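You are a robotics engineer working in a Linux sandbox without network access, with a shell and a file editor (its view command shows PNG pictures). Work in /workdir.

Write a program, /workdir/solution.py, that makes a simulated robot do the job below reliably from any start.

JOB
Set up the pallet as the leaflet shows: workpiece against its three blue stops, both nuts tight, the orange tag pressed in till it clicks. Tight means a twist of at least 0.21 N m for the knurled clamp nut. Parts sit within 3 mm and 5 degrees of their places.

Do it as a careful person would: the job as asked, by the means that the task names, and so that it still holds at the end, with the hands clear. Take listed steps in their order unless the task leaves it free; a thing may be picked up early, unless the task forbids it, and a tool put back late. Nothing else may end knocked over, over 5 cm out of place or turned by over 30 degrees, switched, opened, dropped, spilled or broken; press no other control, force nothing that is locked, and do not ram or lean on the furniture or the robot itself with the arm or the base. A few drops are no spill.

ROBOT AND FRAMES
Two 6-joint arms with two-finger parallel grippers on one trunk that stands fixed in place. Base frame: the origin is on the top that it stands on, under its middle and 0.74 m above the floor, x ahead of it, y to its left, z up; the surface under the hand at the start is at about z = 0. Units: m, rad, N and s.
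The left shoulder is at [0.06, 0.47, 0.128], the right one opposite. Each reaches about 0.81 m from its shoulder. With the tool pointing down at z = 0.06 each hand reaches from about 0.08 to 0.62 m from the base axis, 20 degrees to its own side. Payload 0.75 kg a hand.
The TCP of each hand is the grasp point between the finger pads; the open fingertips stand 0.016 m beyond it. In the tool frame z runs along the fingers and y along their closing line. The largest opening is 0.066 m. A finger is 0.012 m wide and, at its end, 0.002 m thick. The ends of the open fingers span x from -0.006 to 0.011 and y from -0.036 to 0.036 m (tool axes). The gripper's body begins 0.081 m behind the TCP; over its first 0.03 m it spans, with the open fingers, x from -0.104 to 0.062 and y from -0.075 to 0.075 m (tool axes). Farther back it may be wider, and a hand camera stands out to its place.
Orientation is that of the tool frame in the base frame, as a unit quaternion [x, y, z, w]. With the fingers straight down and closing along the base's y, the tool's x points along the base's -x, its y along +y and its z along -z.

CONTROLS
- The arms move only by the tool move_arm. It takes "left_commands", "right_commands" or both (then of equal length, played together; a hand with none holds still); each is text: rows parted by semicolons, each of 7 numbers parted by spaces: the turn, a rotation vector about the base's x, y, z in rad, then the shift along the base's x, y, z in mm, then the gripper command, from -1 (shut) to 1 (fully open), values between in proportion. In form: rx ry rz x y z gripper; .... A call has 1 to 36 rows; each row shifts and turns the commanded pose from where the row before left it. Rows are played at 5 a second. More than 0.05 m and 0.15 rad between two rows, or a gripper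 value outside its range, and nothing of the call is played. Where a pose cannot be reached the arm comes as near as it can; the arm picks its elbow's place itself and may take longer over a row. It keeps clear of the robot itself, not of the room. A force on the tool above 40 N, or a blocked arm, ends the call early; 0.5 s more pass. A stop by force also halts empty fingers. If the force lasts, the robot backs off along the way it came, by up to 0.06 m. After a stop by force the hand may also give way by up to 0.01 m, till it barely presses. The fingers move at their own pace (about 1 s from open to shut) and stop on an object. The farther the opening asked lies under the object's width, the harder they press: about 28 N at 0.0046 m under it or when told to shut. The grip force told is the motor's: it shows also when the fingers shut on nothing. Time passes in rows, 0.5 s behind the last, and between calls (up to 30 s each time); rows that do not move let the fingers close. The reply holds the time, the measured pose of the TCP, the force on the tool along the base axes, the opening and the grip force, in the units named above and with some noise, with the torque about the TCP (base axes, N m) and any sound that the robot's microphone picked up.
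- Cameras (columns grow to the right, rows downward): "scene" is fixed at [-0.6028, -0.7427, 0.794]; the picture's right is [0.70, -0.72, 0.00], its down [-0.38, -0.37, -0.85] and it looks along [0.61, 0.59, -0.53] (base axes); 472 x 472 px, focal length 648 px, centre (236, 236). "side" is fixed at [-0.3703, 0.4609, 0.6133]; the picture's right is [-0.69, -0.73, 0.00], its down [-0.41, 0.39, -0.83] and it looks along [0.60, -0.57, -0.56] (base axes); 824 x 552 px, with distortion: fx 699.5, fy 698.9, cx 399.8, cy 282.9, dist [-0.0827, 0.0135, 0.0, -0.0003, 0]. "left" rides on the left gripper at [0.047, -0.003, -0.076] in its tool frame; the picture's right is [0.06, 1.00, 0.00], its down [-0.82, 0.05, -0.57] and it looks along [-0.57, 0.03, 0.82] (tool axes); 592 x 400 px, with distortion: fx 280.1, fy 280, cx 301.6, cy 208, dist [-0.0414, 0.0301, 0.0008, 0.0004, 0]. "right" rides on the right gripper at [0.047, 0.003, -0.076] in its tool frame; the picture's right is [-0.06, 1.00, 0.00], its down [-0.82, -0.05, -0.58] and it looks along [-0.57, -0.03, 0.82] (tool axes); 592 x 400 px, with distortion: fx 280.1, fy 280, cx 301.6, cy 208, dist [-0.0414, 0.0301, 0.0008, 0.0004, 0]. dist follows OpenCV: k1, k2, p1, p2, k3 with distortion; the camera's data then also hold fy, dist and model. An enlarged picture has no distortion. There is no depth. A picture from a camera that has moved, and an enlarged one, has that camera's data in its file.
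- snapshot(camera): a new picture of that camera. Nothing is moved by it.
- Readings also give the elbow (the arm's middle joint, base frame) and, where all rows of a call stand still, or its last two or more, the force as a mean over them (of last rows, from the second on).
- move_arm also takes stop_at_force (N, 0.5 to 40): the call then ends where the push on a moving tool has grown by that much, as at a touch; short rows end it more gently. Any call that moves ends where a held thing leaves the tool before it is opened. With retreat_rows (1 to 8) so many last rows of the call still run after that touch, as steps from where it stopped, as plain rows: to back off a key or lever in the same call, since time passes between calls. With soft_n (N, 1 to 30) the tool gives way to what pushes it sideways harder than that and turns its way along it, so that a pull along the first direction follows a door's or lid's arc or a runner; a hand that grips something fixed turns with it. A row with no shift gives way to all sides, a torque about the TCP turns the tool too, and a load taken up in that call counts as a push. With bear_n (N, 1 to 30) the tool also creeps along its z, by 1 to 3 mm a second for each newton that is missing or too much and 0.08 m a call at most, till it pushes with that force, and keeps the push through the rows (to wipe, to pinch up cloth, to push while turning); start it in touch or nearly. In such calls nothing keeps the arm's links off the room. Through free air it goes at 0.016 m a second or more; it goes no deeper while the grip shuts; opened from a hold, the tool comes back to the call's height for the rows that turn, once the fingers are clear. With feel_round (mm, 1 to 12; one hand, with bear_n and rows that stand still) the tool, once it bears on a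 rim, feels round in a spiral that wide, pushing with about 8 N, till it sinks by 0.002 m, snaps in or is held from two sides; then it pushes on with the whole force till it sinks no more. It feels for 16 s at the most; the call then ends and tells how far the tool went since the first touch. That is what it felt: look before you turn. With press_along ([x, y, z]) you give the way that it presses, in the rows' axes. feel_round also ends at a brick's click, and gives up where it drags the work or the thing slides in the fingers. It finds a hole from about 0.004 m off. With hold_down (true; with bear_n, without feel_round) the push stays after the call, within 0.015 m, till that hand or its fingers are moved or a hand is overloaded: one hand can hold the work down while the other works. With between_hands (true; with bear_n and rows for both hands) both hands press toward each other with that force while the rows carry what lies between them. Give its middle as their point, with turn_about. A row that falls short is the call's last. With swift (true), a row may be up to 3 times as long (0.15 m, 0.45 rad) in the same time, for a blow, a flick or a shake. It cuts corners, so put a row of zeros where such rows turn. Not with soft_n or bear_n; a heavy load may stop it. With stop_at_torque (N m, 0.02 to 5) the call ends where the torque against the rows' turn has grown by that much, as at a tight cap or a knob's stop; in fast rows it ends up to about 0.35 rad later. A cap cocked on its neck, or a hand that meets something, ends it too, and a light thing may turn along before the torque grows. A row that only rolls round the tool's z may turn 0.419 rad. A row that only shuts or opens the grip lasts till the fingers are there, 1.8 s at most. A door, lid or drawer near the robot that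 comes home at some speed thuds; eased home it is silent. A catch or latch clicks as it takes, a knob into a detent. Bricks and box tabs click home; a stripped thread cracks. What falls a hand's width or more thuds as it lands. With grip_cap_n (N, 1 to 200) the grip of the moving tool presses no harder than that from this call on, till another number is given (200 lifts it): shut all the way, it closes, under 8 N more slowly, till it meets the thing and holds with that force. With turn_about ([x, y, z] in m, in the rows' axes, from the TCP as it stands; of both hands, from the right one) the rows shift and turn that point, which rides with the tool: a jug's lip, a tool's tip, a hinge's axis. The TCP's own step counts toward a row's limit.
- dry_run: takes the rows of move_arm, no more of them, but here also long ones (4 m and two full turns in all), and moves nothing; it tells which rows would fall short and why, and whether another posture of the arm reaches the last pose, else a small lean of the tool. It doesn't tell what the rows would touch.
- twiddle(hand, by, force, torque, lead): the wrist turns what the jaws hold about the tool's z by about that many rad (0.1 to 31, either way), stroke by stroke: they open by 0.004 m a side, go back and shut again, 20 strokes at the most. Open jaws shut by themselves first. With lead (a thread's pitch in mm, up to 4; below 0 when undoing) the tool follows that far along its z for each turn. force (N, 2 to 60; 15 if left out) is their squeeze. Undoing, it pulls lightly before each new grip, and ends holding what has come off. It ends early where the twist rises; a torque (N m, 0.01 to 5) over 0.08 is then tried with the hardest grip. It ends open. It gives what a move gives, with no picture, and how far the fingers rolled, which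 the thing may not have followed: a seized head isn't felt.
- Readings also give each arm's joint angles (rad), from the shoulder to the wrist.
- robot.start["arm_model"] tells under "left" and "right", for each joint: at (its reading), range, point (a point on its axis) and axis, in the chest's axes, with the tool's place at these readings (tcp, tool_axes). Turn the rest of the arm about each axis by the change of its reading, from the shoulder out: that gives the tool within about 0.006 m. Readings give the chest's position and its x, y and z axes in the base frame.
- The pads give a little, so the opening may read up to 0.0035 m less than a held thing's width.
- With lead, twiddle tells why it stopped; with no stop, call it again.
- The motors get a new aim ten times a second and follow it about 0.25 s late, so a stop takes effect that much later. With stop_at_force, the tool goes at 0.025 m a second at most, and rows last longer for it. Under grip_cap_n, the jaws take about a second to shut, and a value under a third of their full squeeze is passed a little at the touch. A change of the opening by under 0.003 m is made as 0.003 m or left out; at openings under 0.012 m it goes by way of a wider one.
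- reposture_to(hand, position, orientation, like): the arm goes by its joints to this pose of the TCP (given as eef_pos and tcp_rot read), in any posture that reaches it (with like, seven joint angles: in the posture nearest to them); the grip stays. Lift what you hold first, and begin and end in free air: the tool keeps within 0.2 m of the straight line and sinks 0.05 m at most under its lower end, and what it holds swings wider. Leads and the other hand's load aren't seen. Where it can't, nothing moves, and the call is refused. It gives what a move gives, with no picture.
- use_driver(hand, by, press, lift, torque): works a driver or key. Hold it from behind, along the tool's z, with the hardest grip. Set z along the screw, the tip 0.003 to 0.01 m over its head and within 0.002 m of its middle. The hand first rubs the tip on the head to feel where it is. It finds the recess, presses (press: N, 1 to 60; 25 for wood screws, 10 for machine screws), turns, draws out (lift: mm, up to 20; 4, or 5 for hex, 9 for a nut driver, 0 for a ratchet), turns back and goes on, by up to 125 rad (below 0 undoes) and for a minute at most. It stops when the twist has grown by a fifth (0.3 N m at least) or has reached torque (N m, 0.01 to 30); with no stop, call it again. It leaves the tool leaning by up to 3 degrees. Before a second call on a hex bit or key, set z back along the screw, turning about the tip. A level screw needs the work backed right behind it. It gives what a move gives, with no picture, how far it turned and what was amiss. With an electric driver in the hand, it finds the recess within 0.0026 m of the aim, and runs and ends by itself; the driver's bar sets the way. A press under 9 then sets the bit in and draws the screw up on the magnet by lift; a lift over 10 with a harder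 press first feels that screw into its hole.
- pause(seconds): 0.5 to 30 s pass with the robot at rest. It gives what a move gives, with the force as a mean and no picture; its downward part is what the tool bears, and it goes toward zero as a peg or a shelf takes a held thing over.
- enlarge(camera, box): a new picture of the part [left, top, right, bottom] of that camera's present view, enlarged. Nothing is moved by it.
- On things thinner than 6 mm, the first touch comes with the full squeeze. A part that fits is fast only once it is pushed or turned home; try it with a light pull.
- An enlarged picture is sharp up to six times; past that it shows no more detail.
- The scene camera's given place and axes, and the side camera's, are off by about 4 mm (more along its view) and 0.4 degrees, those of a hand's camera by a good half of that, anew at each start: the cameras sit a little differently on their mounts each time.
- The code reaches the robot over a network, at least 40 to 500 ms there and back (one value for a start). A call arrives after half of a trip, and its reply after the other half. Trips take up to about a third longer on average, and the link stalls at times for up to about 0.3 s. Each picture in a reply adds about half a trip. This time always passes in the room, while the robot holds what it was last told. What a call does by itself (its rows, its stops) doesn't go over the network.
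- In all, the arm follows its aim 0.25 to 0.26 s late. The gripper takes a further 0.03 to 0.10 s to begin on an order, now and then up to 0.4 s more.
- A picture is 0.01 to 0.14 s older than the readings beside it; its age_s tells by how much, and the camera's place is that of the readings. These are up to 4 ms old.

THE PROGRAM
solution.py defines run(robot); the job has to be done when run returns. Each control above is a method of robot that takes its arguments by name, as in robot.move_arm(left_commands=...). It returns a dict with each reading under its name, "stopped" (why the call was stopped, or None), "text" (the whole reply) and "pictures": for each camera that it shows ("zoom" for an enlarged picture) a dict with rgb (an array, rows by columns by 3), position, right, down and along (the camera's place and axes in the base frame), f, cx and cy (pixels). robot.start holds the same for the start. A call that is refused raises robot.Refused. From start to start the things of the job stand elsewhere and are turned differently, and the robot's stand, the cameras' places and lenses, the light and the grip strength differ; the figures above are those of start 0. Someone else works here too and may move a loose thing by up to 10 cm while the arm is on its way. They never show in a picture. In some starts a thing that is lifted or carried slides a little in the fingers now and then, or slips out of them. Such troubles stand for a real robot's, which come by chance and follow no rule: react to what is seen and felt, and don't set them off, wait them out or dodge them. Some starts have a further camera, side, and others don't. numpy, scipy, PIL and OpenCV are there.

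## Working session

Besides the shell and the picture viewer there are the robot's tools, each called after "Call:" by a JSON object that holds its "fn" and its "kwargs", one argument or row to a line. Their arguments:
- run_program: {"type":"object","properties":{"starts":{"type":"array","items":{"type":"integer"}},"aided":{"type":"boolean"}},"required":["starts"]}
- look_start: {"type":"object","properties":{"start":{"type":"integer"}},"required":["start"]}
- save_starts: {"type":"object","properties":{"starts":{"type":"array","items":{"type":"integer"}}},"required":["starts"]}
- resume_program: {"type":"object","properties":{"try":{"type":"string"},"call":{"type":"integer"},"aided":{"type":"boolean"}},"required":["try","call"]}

Start 0 reads:
clock: 0.0
left_eef_pos: [0.3334, 0.1202, 0.2205]
left_tcp_rot: [0.002, 1.0, 0.004, -0.003]
left_ft_force: [-0.5, -0.5, -0.5]
left_ft_torque: [-0.02, -0.01, -0.02]
left_finger_gap: 0.066
left_grip_force: 0.1
left_joint angles: [0.908, 0.304, 0.0, 1.187, 0.0, 1.66, 0.902]
left_elbow: [0.1499, 0.354, 0.3959]
right_eef_pos: [0.3135, -0.1621, 0.2177]
right_tcp_rot: [-0.004, 1.0, -0.007, -0.007]
right_ft_force: [-0.8, -0.4, -0.2]
right_ft_torque: [0.03, 0.02, 0.0]
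right_finger_gap: 0.066
right_grip_force: 0.1
right_joint angles: [0.881, 0.147, 0.0, 1.419, 0.002, 1.595, 0.874]
right_elbow: [0.1251, -0.3907, 0.4158]
chest position: [0.0002, -0.0, 0.128]
chest axes: [[1.0, -0.0004, 0.0], [0.0004, 1.0, 0.0], [0.0, 0.0, 1.0]]
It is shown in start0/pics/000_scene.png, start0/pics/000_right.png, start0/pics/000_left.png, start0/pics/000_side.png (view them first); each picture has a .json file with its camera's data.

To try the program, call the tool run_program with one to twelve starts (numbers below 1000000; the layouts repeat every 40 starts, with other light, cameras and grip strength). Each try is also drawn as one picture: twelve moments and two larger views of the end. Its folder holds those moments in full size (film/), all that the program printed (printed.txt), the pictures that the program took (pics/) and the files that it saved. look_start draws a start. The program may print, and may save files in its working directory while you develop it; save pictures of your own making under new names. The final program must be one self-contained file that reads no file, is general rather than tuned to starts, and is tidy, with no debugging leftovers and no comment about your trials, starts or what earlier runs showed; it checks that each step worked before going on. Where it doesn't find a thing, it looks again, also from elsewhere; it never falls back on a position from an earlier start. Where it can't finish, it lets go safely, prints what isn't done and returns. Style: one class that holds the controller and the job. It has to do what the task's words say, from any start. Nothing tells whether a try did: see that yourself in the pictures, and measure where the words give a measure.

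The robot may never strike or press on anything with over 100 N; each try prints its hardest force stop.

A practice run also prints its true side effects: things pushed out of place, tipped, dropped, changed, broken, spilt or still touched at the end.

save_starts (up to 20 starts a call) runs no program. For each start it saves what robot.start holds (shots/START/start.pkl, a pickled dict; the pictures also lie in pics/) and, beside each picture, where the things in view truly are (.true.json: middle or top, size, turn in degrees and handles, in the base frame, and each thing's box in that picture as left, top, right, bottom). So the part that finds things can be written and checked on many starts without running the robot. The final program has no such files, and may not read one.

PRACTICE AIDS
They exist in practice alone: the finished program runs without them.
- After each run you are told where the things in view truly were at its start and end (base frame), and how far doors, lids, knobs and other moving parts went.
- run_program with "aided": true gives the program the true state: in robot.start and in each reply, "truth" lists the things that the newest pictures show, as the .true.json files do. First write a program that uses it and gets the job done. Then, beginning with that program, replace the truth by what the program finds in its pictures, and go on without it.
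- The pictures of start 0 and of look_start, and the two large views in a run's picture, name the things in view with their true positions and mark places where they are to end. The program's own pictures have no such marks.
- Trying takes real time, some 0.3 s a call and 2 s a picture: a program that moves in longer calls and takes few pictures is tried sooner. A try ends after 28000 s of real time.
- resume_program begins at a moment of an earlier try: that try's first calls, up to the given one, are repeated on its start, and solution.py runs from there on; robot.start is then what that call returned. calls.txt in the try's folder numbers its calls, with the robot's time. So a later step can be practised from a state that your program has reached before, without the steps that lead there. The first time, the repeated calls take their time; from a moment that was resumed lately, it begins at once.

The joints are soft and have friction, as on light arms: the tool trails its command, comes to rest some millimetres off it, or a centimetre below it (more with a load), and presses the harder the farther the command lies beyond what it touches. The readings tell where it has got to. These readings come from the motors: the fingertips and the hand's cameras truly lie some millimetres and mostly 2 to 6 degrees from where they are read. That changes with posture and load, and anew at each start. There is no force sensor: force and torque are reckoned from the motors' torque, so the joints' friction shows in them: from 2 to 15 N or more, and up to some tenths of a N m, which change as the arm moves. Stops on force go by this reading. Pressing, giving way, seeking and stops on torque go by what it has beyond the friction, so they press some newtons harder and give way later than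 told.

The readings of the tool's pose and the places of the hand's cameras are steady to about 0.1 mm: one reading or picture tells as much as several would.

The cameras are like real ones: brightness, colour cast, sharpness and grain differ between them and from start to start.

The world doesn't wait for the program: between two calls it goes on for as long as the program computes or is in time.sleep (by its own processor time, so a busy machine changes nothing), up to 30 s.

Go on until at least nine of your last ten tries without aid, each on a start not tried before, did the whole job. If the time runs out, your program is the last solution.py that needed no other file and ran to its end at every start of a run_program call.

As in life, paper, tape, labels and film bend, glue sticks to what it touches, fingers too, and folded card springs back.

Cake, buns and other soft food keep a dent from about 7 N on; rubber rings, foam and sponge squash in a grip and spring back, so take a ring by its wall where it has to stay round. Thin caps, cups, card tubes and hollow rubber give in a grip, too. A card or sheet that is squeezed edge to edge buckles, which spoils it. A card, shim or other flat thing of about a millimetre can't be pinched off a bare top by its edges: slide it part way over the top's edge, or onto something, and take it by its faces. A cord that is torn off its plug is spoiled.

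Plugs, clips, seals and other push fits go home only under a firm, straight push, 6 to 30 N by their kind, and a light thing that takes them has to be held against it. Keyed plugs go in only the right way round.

```bash
cd /workdir; ls -laR . | head -50; cat start0/pics/*.json; nproc; python3 -c "import cv2, scipy, numpy; print(cv2.__version__, scipy.__version__, numpy.__version__)"
```

```text
.:
total 16
drwxr-xr-x  4 agent agent 4096 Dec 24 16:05 .
drwxr-xr-x 22 root  root  4096 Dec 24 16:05 ..
drwxr-xr-x  2 agent agent 4096 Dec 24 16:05 pics
drwxr-xr-x  3 agent agent 4096 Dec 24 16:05 start0

./pics:
total 8
drwxr-xr-x 2 agent agent 4096 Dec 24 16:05 .
drwxr-xr-x 4 agent agent 4096 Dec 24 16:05 ..

./start0:
total 12
drwxr-xr-x 3 agent agent 4096 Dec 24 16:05 .
drwxr-xr-x 4 agent agent 4096 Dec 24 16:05 ..
drwxr-xr-x 2 agent agent 4096 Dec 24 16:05 pics

./start0/pics:
total 1616
drwxr-xr-x 2 agent agent   4096 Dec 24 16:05 .
drwxr-xr-x 3 agent agent   4096 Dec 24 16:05 ..
-rw-r--r-- 1 agent agent    275 Jan  1  1970 000_left.json
-rw-r--r-- 1 agent agent 366647 Jan  1  1970 000_left.png
-rw-r--r-- 1 agent agent    278 Jan  1  1970 000_right.json
-rw-r--r-- 1 agent agent 358385 Jan  1  1970 000_right.png
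-rw-r--r-- 1 agent agent    198 Jan  1  1970 000_scene.json
-rw-r--r-- 1 agent agent 334275 Jan  1  1970 000_scene.png
-rw-r--r-- 1 agent agent    276 Jan  1  1970 000_side.json
-rw-r--r-- 1 agent agent 562036 Jan  1  1970 000_side.png
{"position": [0.2869, 0.1162, 0.2962], "right": [-0.0575, 0.9983, 0.008], "down": [0.8203, 0.0426, 0.5704], "along": [0.5691, 0.0394, -0.8213], "f": 280.1, "cx": 301.6, "cy": 208.0, "fy": 280.0, "dist": [-0.0414, 0.0301, 0.0008, 0.0004, 0], "model": "radial", "age_s": 0.049}{"position": [0.2661, -0.1589, 0.2929], "right": [0.0516, 0.9986, -0.0155], "down": [0.8249, -0.0339, 0.5643], "along": [0.563, -0.0419, -0.8254], "f": 280.1, "cx": 301.6, "cy": 208.0, "fy": 280.0, "dist": [-0.0414, 0.0301, 0.0008, 0.0004, 0], "model": "radial", "age_s": 0.056}{"position": [-0.6028, -0.7427, 0.794], "right": [0.6969, -0.7172, 0.0], "down": [-0.3834, -0.3726, -0.8451], "along": [0.606, 0.5889, -0.5347], "f": 648.4, "cx": 236.0, "cy": 236.0, "age_s": 0.018}{"position": [-0.3703, 0.4609, 0.6133], "right": [-0.6886, -0.7252, 0.0], "down": [-0.4067, 0.3862, -0.8279], "along": [0.6004, -0.5701, -0.5609], "f": 699.5, "cx": 399.8, "cy": 282.9, "fy": 698.9, "dist": [-0.0827, 0.0135, 0.0, -0.0003, 0], "model": "radial", "age_s": 0.045}2
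4.12.0 1.16.1 2.3.5
```

View /workdir/start0/pics/000_scene.png

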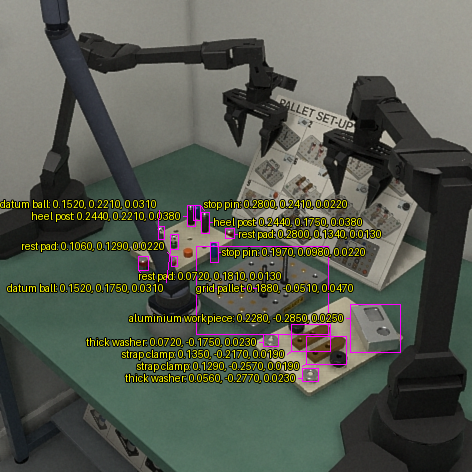

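View /workdir/start0/pics/000_right.png

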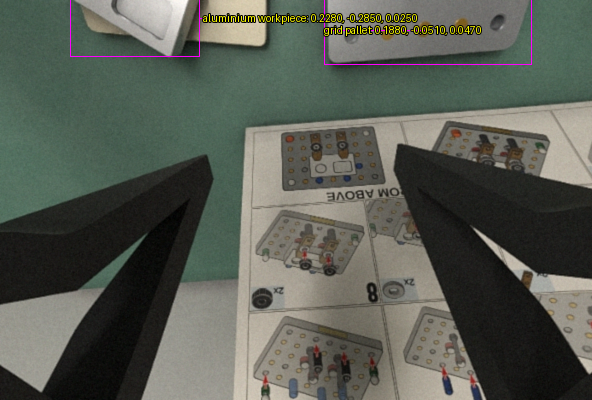

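View /workdir/start0/pics/000_left.png

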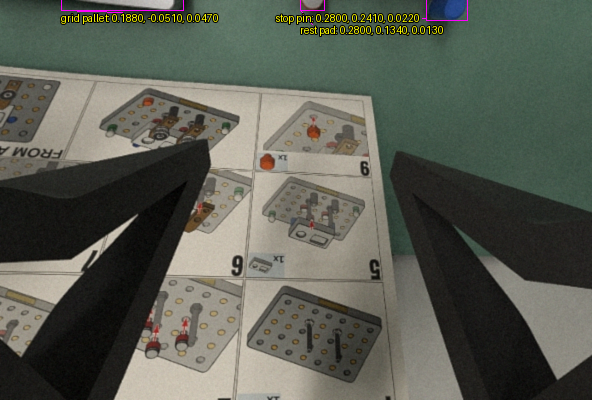

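View /workdir/start0/pics/000_side.png

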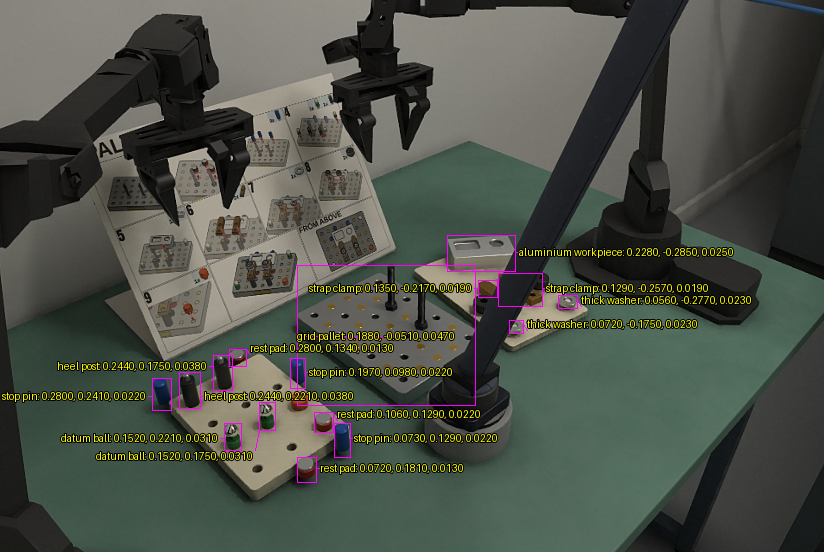

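Call:
{"fn": "save_starts", "kwargs": {
  "starts": [0,1,2,3,4,5,6,7,8,9,10,11,12,13,14,15,16,17,18,19]
}}

```text
shots/0: start.pkl, pics/000_scene.true.json, pics/000_right.true.json, pics/000_left.true.json, pics/000_side.true.json
shots/1: start.pkl, pics/000_scene.true.json, pics/000_right.true.json, pics/000_left.true.json, pics/000_side.true.json
shots/2: start.pkl, pics/000_scene.true.json, pics/000_right.true.json, pics/000_left.true.json, pics/000_side.true.json
shots/3: start.pkl, pics/000_scene.true.json, pics/000_right.true.json, pics/000_left.true.json, pics/000_side.true.json
shots/4: start.pkl, pics/000_scene.true.json, pics/000_right.true.json, pics/000_left.true.json, pics/000_side.true.json
shots/5: start.pkl, pics/000_scene.true.json, pics/000_right.true.json, pics/000_left.true.json, pics/000_side.true.json
shots/6: start.pkl, pics/000_scene.true.json, pics/000_right.true.json, pics/000_left.true.json, pics/000_side.true.json
shots/7: start.pkl, pics/000_scene.true.json, pics/000_right.true.json, pics/000_left.true.json, pics/000_side.true.json
shots/8: start.pkl, pics/000_scene.true.json, pics/000_right.true.json, pics/000_left.true.json, pics/000_side.true.json
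shots/9: start.pkl, pics/000_scene.true.json, pics/000_right.true.json, pics/000_left.true.json, pics/000_side.true.json
shots/10: start.pkl, pics/000_scene.true.json, pics/000_right.true.json, pics/000_left.true.json, pics/000_side.true.json
shots/11: start.pkl, pics/000_scene.true.json, pics/000_right.true.json, pics/000_left.true.json, pics/000_side.true.json
shots/12: start.pkl, pics/000_scene.true.json, pics/000_right.true.json, pics/000_left.true.json, pics/000_side.true.json
shots/13: start.pkl, pics/000_scene.true.json, pics/000_right.true.json, pics/000_left.true.json, pics/000_side.true.json
shots/14: start.pkl, pics/000_scene.true.json, pics/000_right.true.json, pics/000_left.true.json, pics/000_side.true.json
shots/15: start.pkl, pics/000_scene.true.json, pics/000_right.true.json, pics/000_left.true.json, pics/000_side.true.json
shots/16: start.pkl, pics/000_scene.true.json, pics/000_right.true.json, pics/000_left.true.json, pics/000_side.true.json
shots/17: start.pkl, pics/000_scene.true.json, pics/000_right.true.json, pics/000_left.true.json, pics/000_side.true.json
shots/18: start.pkl, pics/000_scene.true.json, pics/000_right.true.json, pics/000_left.true.json, pics/000_side.true.json
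shots/19: start.pkl, pics/000_scene.true.json, pics/000_right.true.json, pics/000_left.true.json, pics/000_side.true.json
```

Call:
{"fn": "look_start", "kwargs": {
  "start": 1
}}

```text
clock: 0.0
left_eef_pos: [0.3451, 0.0781, 0.219]
left_tcp_rot: [0.003, 1.0, 0.004, -0.004]
left_ft_force: [-0.4, -0.1, -0.9]
left_ft_torque: [0.0, -0.01, -0.02]
left_finger_gap: 0.066
left_grip_force: 0.0
left_joint angles: [0.941, 0.48, 0.0, 0.916, 0.002, 1.756, 0.935]
left_elbow: [0.1729, 0.3151, 0.3669]
right_eef_pos: [0.3515, -0.2259, 0.2456]
right_tcp_rot: [-0.002, 1.0, -0.006, -0.008]
right_ft_force: [0.3, -0.2, -0.2]
right_ft_torque: [-0.02, 0.01, -0.04]
right_finger_gap: 0.066
right_grip_force: 0.0
right_joint angles: [0.698, 0.086, 0.0, 1.405, 0.0, 1.67, 0.693]
right_elbow: [0.1249, -0.4151, 0.4218]
chest position: [-0.0001, 0.0002, 0.1279]
chest axes: [[1.0, -0.0004, 0.0], [0.0004, 1.0, 0.0], [0.0, 0.0, 1.0]]
pictures: runs/002_start1/pics/000_scene.png, runs/002_start1/pics/000_right.png, runs/002_start1/pics/000_left.png, runs/002_start1/pics/000_side.png
```

```bash
cd /workdir; ls shots/0 shots/0/pics; for f in shots/0/pics/*.true.json; do echo $f; cat $f; echo; done; python3 -c "
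import pickle
d=pickle.load(open('shots/0/start.pkl','rb'))
for k,v in d.items():
    if k=='pictures':
        for c,p in v.items(): print(c,{a:(b.shape if hasattr(b,'shape') else b) for a,b in p.items()})
    else: print(k,repr(v))
"
```

```text
shots/0:
pics
start.pkl

shots/0/pics:
000_left.json
000_left.png
000_left.true.json
000_right.json
000_right.png
000_right.true.json
000_scene.json
000_scene.png
000_scene.true.json
000_side.json
000_side.png
000_side.true.json
shots/0/pics/000_left.true.json
{"time_s": 0.0, "things": [{"name": "grid pallet", "centre": [0.188, -0.051, 0.047], "size": [0.22, 0.16, 0.094], "yaw": 0.0, "tilt": 0, "foot_top_z": [0.0, 0.095], "box": [61, -3, 183, 10]}, {"name": "rest pad", "centre": [0.28, 0.134, 0.013], "size": [0.02, 0.02, 0.026], "yaw": 37.0, "tilt": 0, "foot_top_z": [0.0, 0.026], "box": [300, -1, 324, 10]}, {"name": "rest pad", "centre": [0.072, 0.181, 0.013], "size": [0.02, 0.02, 0.026], "yaw": 180.0, "tilt": 0, "foot_top_z": [0.0, 0.026]}, {"name": "rest pad", "centre": [0.106, 0.129, 0.022], "size": [0.02, 0.02, 0.026], "yaw": -90.0, "tilt": 0, "foot_top_z": [0.009, 0.035]}, {"name": "stop pin", "centre": [0.28, 0.241, 0.022], "size": [0.016, 0.016, 0.044], "yaw": 133.0, "tilt": 0, "foot_top_z": [0.0, 0.044], "box": [426, -1, 467, 20]}, {"name": "stop pin", "centre": [0.197, 0.098, 0.022], "size": [0.016, 0.016, 0.044], "yaw": 7.0, "tilt": 0, "foot_top_z": [0.0, 0.044]}, {"name": "stop pin", "centre": [0.073, 0.129, 0.022], "size": [0.016, 0.016, 0.044], "yaw": -91.0, "tilt": 0, "foot_top_z": [0.0, 0.044]}, {"name": "heel post", "centre": [0.244, 0.221, 0.038], "size": [0.018, 0.018, 0.059], "yaw": -90.0, "tilt": 0, "foot_top_z": [0.009, 0.068]}, {"name": "heel post", "centre": [0.244, 0.175, 0.038], "size": [0.018, 0.018,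 0.059], "yaw": -90.0, "tilt": 0, "foot_top_z": [0.009, 0.068]}, {"name": "datum ball", "centre": [0.152, 0.221, 0.031], "size": [0.016, 0.016, 0.044], "yaw": -90.0, "tilt": 0, "foot_top_z": [0.009, 0.053]}, {"name": "datum ball", "centre": [0.152, 0.175, 0.031], "size": [0.016, 0.016, 0.044], "yaw": -90.0, "tilt": 0, "foot_top_z": [0.009, 0.053]}, {"name": "aluminium workpiece", "centre": [0.228, -0.285, 0.025], "size": [0.1, 0.058, 0.024], "yaw": -126.0, "tilt": 0, "foot_top_z": [0.013, 0.037]}, {"name": "strap clamp", "centre": [0.135, -0.217, 0.019], "size": [0.022, 0.078, 0.012], "yaw": -99.0, "tilt": 0, "foot_top_z": [0.013, 0.025]}, {"name": "thick washer", "centre": [0.072, -0.175, 0.023], "size": [0.024, 0.024, 0.005], "yaw": -99.0, "tilt": 0, "foot_top_z": [0.021, 0.026]}, {"name": "strap clamp", "centre": [0.129, -0.257, 0.019], "size": [0.022, 0.078, 0.012], "yaw": -99.0, "tilt": 0, "foot_top_z": [0.013, 0.025]}, {"name": "thick washer", "centre": [0.056, -0.277, 0.023], "size": [0.024, 0.024, 0.005], "yaw": -99.0, "tilt": 0, "foot_top_z": [0.021, 0.026]}]}
shots/0/pics/000_right.true.json
{"time_s": 0.0, "things": [{"name": "grid pallet", "centre": [0.188, -0.051, 0.047], "size": [0.22, 0.16, 0.094], "yaw": 0.0, "tilt": 0, "foot_top_z": [0.0, 0.095], "box": [324, -3, 531, 64]}, {"name": "rest pad", "centre": [0.28, 0.134, 0.013], "size": [0.02, 0.02, 0.026], "yaw": 37.0, "tilt": 0, "foot_top_z": [0.0, 0.026]}, {"name": "rest pad", "centre": [0.072, 0.181, 0.013], "size": [0.02, 0.02, 0.026], "yaw": 180.0, "tilt": 0, "foot_top_z": [0.0, 0.026]}, {"name": "rest pad", "centre": [0.106, 0.129, 0.022], "size": [0.02, 0.02, 0.026], "yaw": -90.0, "tilt": 0, "foot_top_z": [0.009, 0.035]}, {"name": "stop pin", "centre": [0.28, 0.241, 0.022], "size": [0.016, 0.016, 0.044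], "yaw": 133.0, "tilt": 0, "foot_top_z": [0.0, 0.044]}, {"name": "stop pin", "centre": [0.197, 0.098, 0.022], "size": [0.016, 0.016, 0.044], "yaw": 7.0, "tilt": 0, "foot_top_z": [0.0, 0.044]}, {"name": "stop pin", "centre": [0.073, 0.129, 0.022], "size": [0.016, 0.016, 0.044], "yaw": -91.0, "tilt": 0, "foot_top_z": [0.0, 0.044]}, {"name": "heel post", "centre": [0.244, 0.221, 0.038], "size": [0.018, 0.018, 0.059], "yaw": -90.0, "tilt": 0, "foot_top_z": [0.009, 0.068]}, {"name": "heel post", "centre": [0.244, 0.175, 0.038], "size": [0.018, 0.018, 0.059], "yaw": -90.0, "tilt": 0, "foot_top_z": [0.009, 0.068]}, {"name": "datum ball", "centre": [0.152, 0.221, 0.031], "size": [0.016, 0.016, 0.044], "yaw": -90.0, "tilt": 0, "foot_top_z": [0.009, 0.053]}, {"name": "datum ball", "centre": [0.152, 0.175, 0.031], "size": [0.016, 0.016, 0.044], "yaw": -90.0, "tilt": 0, "foot_top_z": [0.009, 0.053]}, {"name": "aluminium workpiece", "centre": [0.228, -0.285, 0.025], "size": [0.1, 0.058, 0.024], "yaw": -126.0, "tilt": 0, "foot_top_z": [0.013, 0.037], "box": [70, -2, 199, 56]}, {"name": "strap clamp", "centre": [0.135, -0.217, 0.019], "size": [0.022, 0.078, 0.012], "yaw": -99.0, "tilt": 0, "foot_top_z": [0.013, 0.025]}, {"name": "thick washer", "centre": [0.072, -0.175, 0.023], "size": [0.024, 0.024, 0.005], "yaw": -99.0, "tilt": 0, "foot_top_z": [0.021, 0.026]}, {"name": "strap clamp", "centre": [0.129, -0.257, 0.019], "size": [0.022, 0.078, 0.012], "yaw": -99.0, "tilt": 0, "foot_top_z": [0.013, 0.025]}, {"name": "thick washer", "centre": [0.056, -0.277, 0.023], "size": [0.024, 0.024, 0.005], "yaw": -99.0, "tilt": 0, "foot_top_z": [0.021, 0.026]}]}
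shots/0/pics/000_scene.true.json
{"time_s": 0.0, "things": [{"name": "grid pallet", "centre": [0.188, -0.051, 0.047], "size": [0.22, 0.16, 0.094], "yaw": 0.0, "tilt": 0, "foot_top_z": [0.0, 0.095], "box": [196, 246, 328, 334]}, {"name": "rest pad", "centre": [0.28, 0.134, 0.013], "size": [0.02, 0.02, 0.026], "yaw": 37.0, "tilt": 0, "foot_top_z": [0.0, 0.026], "box": [225, 228, 234, 238]}, {"name": "rest pad", "centre": [0.072, 0.181, 0.013], "size": [0.02, 0.02, 0.026], "yaw": 180.0, "tilt": 0, "foot_top_z": [0.0, 0.026], "box": [138, 256, 148, 270]}, {"name": "rest pad", "centre": [0.106, 0.129, 0.022], "size": [0.02, 0.02, 0.026], "yaw": -90.0, "tilt": 0, "foot_top_z": [0.009, 0.035], "box": [171, 256, 177, 266]}, {"name": "stop pin", "centre": [0.28, 0.241, 0.022], "size": [0.016, 0.016, 0.044], "yaw": 133.0, "tilt": 0, "foot_top_z": [0.0, 0.044], "box": [193, 205, 200, 220]}, {"name": "stop pin", "centre": [0.197, 0.098, 0.022], "size": [0.016, 0.016, 0.044], "yaw": 7.0, "tilt": 0, "foot_top_z": [0.0, 0.044], "box": [210, 242, 218, 262]}, {"name": "stop pin", "centre": [0.073, 0.129, 0.022], "size": [0.016, 0.016, 0.044], "yaw": -91.0, "tilt": 0, "foot_top_z": [0.0, 0.044]}, {"name": "heel post", "centre": [0.244, 0.221, 0.038], "size": [0.018, 0.018, 0.059], "yaw": -90.0, "tilt": 0, "foot_top_z": [0.009, 0.068], "box": [187, 205, 195, 226]}, {"name": "heel post", "centre": [0.244, 0.175, 0.038], "size": [0.018, 0.018, 0.059], "yaw": -90.0, "tilt": 0, "foot_top_z": [0.009, 0.068], "box": [201, 212, 209, 233]}, {"name": "datum ball", "centre": [0.152, 0.221, 0.031], "size": [0.016, 0.016, 0.044], "yaw": -90.0, "tilt": 0, "foot_top_z": [0.009, 0.053], "box": [158, 226, 164, 239]}, {"name": "datum ball", "centre": [0.152, 0.175, 0.031], "size": [0.016, 0.016, 0.044], "yaw":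 -90.0, "tilt": 0, "foot_top_z": [0.009, 0.053], "box": [170, 234, 178, 249]}, {"name": "aluminium workpiece", "centre": [0.228, -0.285, 0.025], "size": [0.1, 0.058, 0.024], "yaw": -126.0, "tilt": 0, "foot_top_z": [0.013, 0.037], "box": [350, 304, 400, 352]}, {"name": "strap clamp", "centre": [0.135, -0.217, 0.019], "size": [0.022, 0.078, 0.012], "yaw": -99.0, "tilt": 0, "foot_top_z": [0.013, 0.025], "box": [291, 324, 330, 351]}, {"name": "thick washer", "centre": [0.072, -0.175, 0.023], "size": [0.024, 0.024, 0.005], "yaw": -99.0, "tilt": 0, "foot_top_z": [0.021, 0.026], "box": [263, 334, 278, 346]}, {"name": "strap clamp", "centre": [0.129, -0.257, 0.019], "size": [0.022, 0.078, 0.012], "yaw": -99.0, "tilt": 0, "foot_top_z": [0.013, 0.025], "box": [306, 336, 346, 364]}, {"name": "thick washer", "centre": [0.056, -0.277, 0.023], "size": [0.024, 0.024, 0.005], "yaw": -99.0, "tilt": 0, "foot_top_z": [0.021, 0.026], "box": [302, 368, 318, 381]}]}
shots/0/pics/000_side.true.json
{"time_s": 0.0, "things": [{"name": "grid pallet", "centre": [0.188, -0.051, 0.047], "size": [0.22, 0.16, 0.094], "yaw": 0.0, "tilt": 0, "foot_top_z": [0.0, 0.095], "box": [297, 265, 475, 405]}, {"name": "rest pad", "centre": [0.28, 0.134, 0.013], "size": [0.02, 0.02, 0.026], "yaw": 37.0, "tilt": 0, "foot_top_z": [0.0, 0.026], "box": [229, 349, 246, 366]}, {"name": "rest pad", "centre": [0.072, 0.181, 0.013], "size": [0.02, 0.02, 0.026], "yaw": 180.0, "tilt": 0, "foot_top_z": [0.0, 0.026], "box": [297, 457, 316, 482]}, {"name": "rest pad", "centre": [0.106, 0.129, 0.022], "size": [0.02, 0.02, 0.026], "yaw": -90.0, "tilt": 0, "foot_top_z": [0.009, 0.035], "box": [314, 412, 333, 432]}, {"name": "stop pin", "centre": [0.28, 0.241, 0.022], "size": [0.016, 0.016, 0.044], "yaw": 133.0, "tilt": 0, "foot_top_z":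 [0.0, 0.044], "box": [152, 378, 171, 410]}, {"name": "stop pin", "centre": [0.197, 0.098, 0.022], "size": [0.016, 0.016, 0.044], "yaw": 7.0, "tilt": 0, "foot_top_z": [0.0, 0.044], "box": [290, 358, 305, 388]}, {"name": "stop pin", "centre": [0.073, 0.129, 0.022], "size": [0.016, 0.016, 0.044], "yaw": -91.0, "tilt": 0, "foot_top_z": [0.0, 0.044], "box": [334, 423, 350, 457]}, {"name": "heel post", "centre": [0.244, 0.221, 0.038], "size": [0.018, 0.018, 0.059], "yaw": -90.0, "tilt": 0, "foot_top_z": [0.009, 0.068], "box": [179, 372, 200, 408]}, {"name": "heel post", "centre": [0.244, 0.175, 0.038], "size": [0.018, 0.018, 0.059], "yaw": -90.0, "tilt": 0, "foot_top_z": [0.009, 0.068], "box": [213, 355, 232, 390]}, {"name": "datum ball", "centre": [0.152, 0.221, 0.031], "size": [0.016, 0.016, 0.044], "yaw": -90.0, "tilt": 0, "foot_top_z": [0.009, 0.053], "box": [224, 423, 241, 450]}, {"name": "datum ball", "centre": [0.152, 0.175, 0.031], "size": [0.016, 0.016, 0.044], "yaw": -90.0, "tilt": 0, "foot_top_z": [0.009, 0.053], "box": [259, 402, 275, 430]}, {"name": "aluminium workpiece", "centre": [0.228, -0.285, 0.025], "size": [0.1, 0.058, 0.024], "yaw": -126.0, "tilt": 0, "foot_top_z": [0.013, 0.037], "box": [447, 235, 515, 271]}, {"name": "strap clamp", "centre": [0.135, -0.217, 0.019], "size": [0.022, 0.078, 0.012], "yaw": -99.0, "tilt": 0, "foot_top_z": [0.013, 0.025], "box": [478, 280, 497, 297]}, {"name": "thick washer", "centre": [0.072, -0.175, 0.023], "size": [0.024, 0.024, 0.005], "yaw": -99.0, "tilt": 0, "foot_top_z": [0.021, 0.026], "box": [509, 320, 523, 333]}, {"name": "strap clamp", "centre": [0.129, -0.257, 0.019], "size": [0.022, 0.078, 0.012], "yaw": -99.0, "tilt": 0, "foot_top_z": [0.013, 0.025], "box": [498, 273, 542, 306]}, {"name": "thick washer", "centre":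 [0.056, -0.277, 0.023], "size": [0.024, 0.024, 0.005], "yaw": -99.0, "tilt": 0, "foot_top_z": [0.021, 0.026], "box": [558, 295, 577, 308]}]}
stopped None
text 'clock: 0.0\nleft_eef_pos: [0.3334, 0.1202, 0.2205]\nleft_tcp_rot: [0.002, 1.0, 0.004, -0.003]\nleft_ft_force: [-0.5, -0.5, -0.5]\nleft_ft_torque: [-0.02, -0.01, -0.02]\nleft_finger_gap: 0.066\nleft_grip_force: 0.1\nleft_joint angles: [0.908, 0.304, 0.0, 1.187, 0.0, 1.66, 0.902]\nleft_elbow: [0.1499, 0.354, 0.3959]\nright_eef_pos: [0.3135, -0.1621, 0.2177]\nright_tcp_rot: [-0.004, 1.0, -0.007, -0.007]\nright_ft_force: [-0.8, -0.4, -0.2]\nright_ft_torque: [0.03, 0.02, 0.0]\nright_finger_gap: 0.066\nright_grip_force: 0.1\nright_joint angles: [0.881, 0.147, 0.0, 1.419, 0.002, 1.595, 0.874]\nright_elbow: [0.1251, -0.3907, 0.4158]\nchest position: [0.0002, -0.0, 0.128]\nchest axes: [[1.0, -0.0004, 0.0], [0.0004, 1.0, 0.0], [0.0, 0.0, 1.0]]'
clock 0.0
left_eef_pos [0.3334, 0.1202, 0.2205]
left_tcp_rot [0.002, 1.0, 0.004, -0.003]
left_ft_force [-0.5, -0.5, -0.5]
left_ft_torque [-0.02, -0.01, -0.02]
left_finger_gap 0.066
left_grip_force 0.1
left_joint angles [0.908, 0.304, 0.0, 1.187, 0.0, 1.66, 0.902]
left_elbow [0.1499, 0.354, 0.3959]
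right_eef_pos [0.3135, -0.1621, 0.2177]
right_tcp_rot [-0.004, 1.0, -0.007, -0.007]
right_ft_force [-0.8, -0.4, -0.2]
right_ft_torque [0.03, 0.02, 0.0]
right_finger_gap 0.066
right_grip_force 0.1
right_joint angles [0.881, 0.147, 0.0, 1.419, 0.002, 1.595, 0.874]
right_elbow [0.1251, -0.3907, 0.4158]
chest position [0.0002, -0.0, 0.128]
chest axes [[1.0, -0.0004, 0.0], [0.0004, 1.0, 0.0], [0.0, 0.0, 1.0]]
scene {'position': (3,), 'right': (3,), 'down': (3,), 'along': (3,), 'f': 648.4, 'cx': 236.0, 'cy': 236.0, 'age_s': 0.018, 'rgb': (472, 472, 3)}
right {'position': (3,), 'right': (3,), 'down': (3,), 'along': (3,), 'f': 280.1, 'cx': 301.6, 'cy': 208.0, 'fy': 280.0, 'dist': (5,), 'model': 'radial', 'age_s': 0.056, 'rgb': (400, 592, 3)}
left {'position': (3,), 'right': (3,), 'down': (3,), 'along': (3,), 'f': 280.1, 'cx': 301.6, 'cy': 208.0, 'fy': 280.0, 'dist': (5,), 'model': 'radial', 'age_s': 0.049, 'rgb': (400, 592, 3)}
side {'position': (3,), 'right': (3,), 'down': (3,), 'along': (3,), 'f': 699.5, 'cx': 399.8, 'cy': 282.9, 'fy': 698.9, 'dist': (5,), 'model': 'radial', 'age_s': 0.045, 'rgb': (552, 824, 3)}
arm_model {'left': {'at': [0.9074, 0.30439, 0.0, 1.187, 0.0, 1.66051, 0.90286], 'range': [[-3.05433, 3.05433], [-1.81514, 1.22173], [0.0, 0.0], [0.03491, 3.10669], [-3.05433, 3.05433], [-1.8326, 2.19911], [-3.05433, 3.05433]], 'point': [[0.06, 0.47, -0.048], [0.06, 0.47, 0.0], [0.06, 0.47, 0.0], [0.1504, 0.3544, 0.2684], [0.2731, 0.1973, 0.2843], [0.3345, 0.1188, 0.2922], [0.3338, 0.1196, 0.1874]], 'axis': [[0.0, 0.0, -1.0], [0.7879, 0.6158, 0.0], [0.0, 0.0, 0.0], [0.7879, 0.6158, 0.0], [-0.6138, 0.7854, -0.0793], [0.7879, 0.6158, 0.0001], [0.0064, -0.0082, 0.9999]], 'slides': [False, False, False, False, False, False, False], 'tcp': [0.3333, 0.1204, 0.0924], 'tool_axes':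 [[-1.0, 0.0037, 0.0056], [0.0037, 1.0, 0.0082], [-0.0056, 0.0082, -1.0]]}, 'right': {'at': [0.88174, 0.14713, 0.0, 1.4193, 0.00175, 1.59488, 0.87424], 'range': [[-3.05433, 3.05433], [-1.81514, 1.22173], [0.0, 0.0], [0.03491, 3.10669], [-3.05433, 3.05433], [-1.8326, 2.19911], [-3.05433, 3.05433]], 'point': [[0.06, -0.47, -0.048], [0.06, -0.47, 0.0], [0.06, -0.47, 0.0], [0.1254, -0.3906, 0.2881], [0.2526, -0.2362, 0.2889], [0.3162, -0.159, 0.2894], [0.3147, -0.1605, 0.1847]], 'axis': [[0.0, 0.0, 1.0], [-0.7719, 0.6358, 0.0], [0.0, 0.0, 0.0], [-0.7719, 0.6358, 0.0], [0.6358, 0.7719, 0.0044], [-0.7719, 0.6358, 0.0017], [-0.0138, -0.0141, -0.9998]], 'slides': [False, False, False, False, False, False, False], 'tcp': [0.3135, -0.1618, 0.0897], 'tool_axes': [[-0.9999, -0.0066, 0.0131], [-0.0068, 0.9999, -0.0141], [-0.013, -0.0141, -0.9998]]}}
```

View /workdir/runs/002_start1/pics/000_side.png

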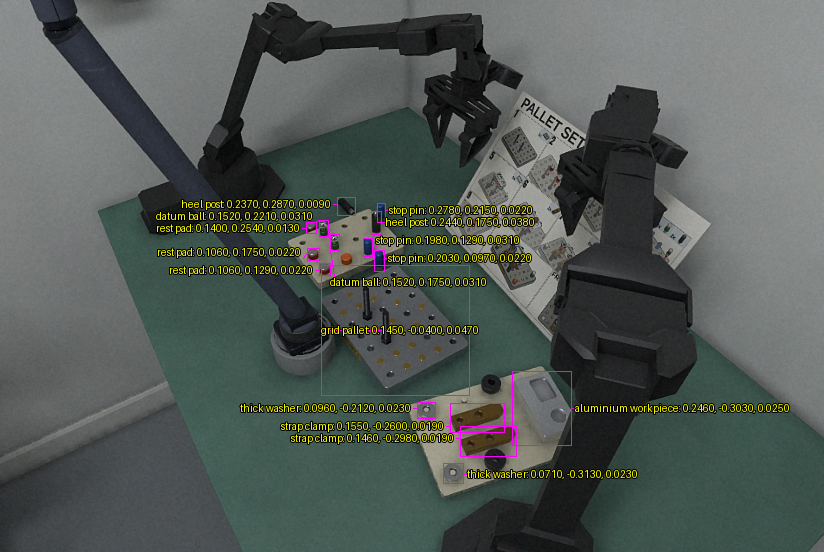

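Call:
{"fn": "save_starts", "kwargs": {
  "starts": [20,21,22,23,24,25,26,27,28,29,30,31,32,33,34,35,36,37,38,39]
}}

```text
shots/20: start.pkl, pics/000_scene.true.json, pics/000_right.true.json, pics/000_left.true.json, pics/000_side.true.json
shots/21: start.pkl, pics/000_scene.true.json, pics/000_right.true.json, pics/000_left.true.json, pics/000_side.true.json
shots/22: start.pkl, pics/000_scene.true.json, pics/000_right.true.json, pics/000_left.true.json, pics/000_side.true.json
shots/23: start.pkl, pics/000_scene.true.json, pics/000_right.true.json, pics/000_left.true.json, pics/000_side.true.json
shots/24: start.pkl, pics/000_scene.true.json, pics/000_right.true.json, pics/000_left.true.json, pics/000_side.true.json
shots/25: start.pkl, pics/000_scene.true.json, pics/000_right.true.json, pics/000_left.true.json, pics/000_side.true.json
shots/26: start.pkl, pics/000_scene.true.json, pics/000_right.true.json, pics/000_left.true.json, pics/000_side.true.json
shots/27: start.pkl, pics/000_scene.true.json, pics/000_right.true.json, pics/000_left.true.json, pics/000_side.true.json
shots/28: start.pkl, pics/000_scene.true.json, pics/000_right.true.json, pics/000_left.true.json, pics/000_side.true.json
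shots/29: start.pkl, pics/000_scene.true.json, pics/000_right.true.json, pics/000_left.true.json, pics/000_side.true.json
shots/30: start.pkl, pics/000_scene.true.json, pics/000_right.true.json, pics/000_left.true.json, pics/000_side.true.json
shots/31: start.pkl, pics/000_scene.true.json, pics/000_right.true.json, pics/000_left.true.json, pics/000_side.true.json
shots/32: start.pkl, pics/000_scene.true.json, pics/000_right.true.json, pics/000_left.true.json, pics/000_side.true.json
shots/33: start.pkl, pics/000_scene.true.json, pics/000_right.true.json, pics/000_left.true.json, pics/000_side.true.json
shots/34: start.pkl, pics/000_scene.true.json, pics/000_right.true.json, pics/000_left.true.json, pics/000_side.true.json
shots/35: start.pkl, pics/000_scene.true.json, pics/000_right.true.json, pics/000_left.true.json, pics/000_side.true.json
shots/36: start.pkl, pics/000_scene.true.json, pics/000_right.true.json, pics/000_left.true.json, pics/000_side.true.json
shots/37: start.pkl, pics/000_scene.true.json, pics/000_right.true.json, pics/000_left.true.json, pics/000_side.true.json
shots/38: start.pkl, pics/000_scene.true.json, pics/000_right.true.json, pics/000_left.true.json, pics/000_side.true.json
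shots/39: start.pkl, pics/000_scene.true.json, pics/000_right.true.json, pics/000_left.true.json, pics/000_side.true.json
```

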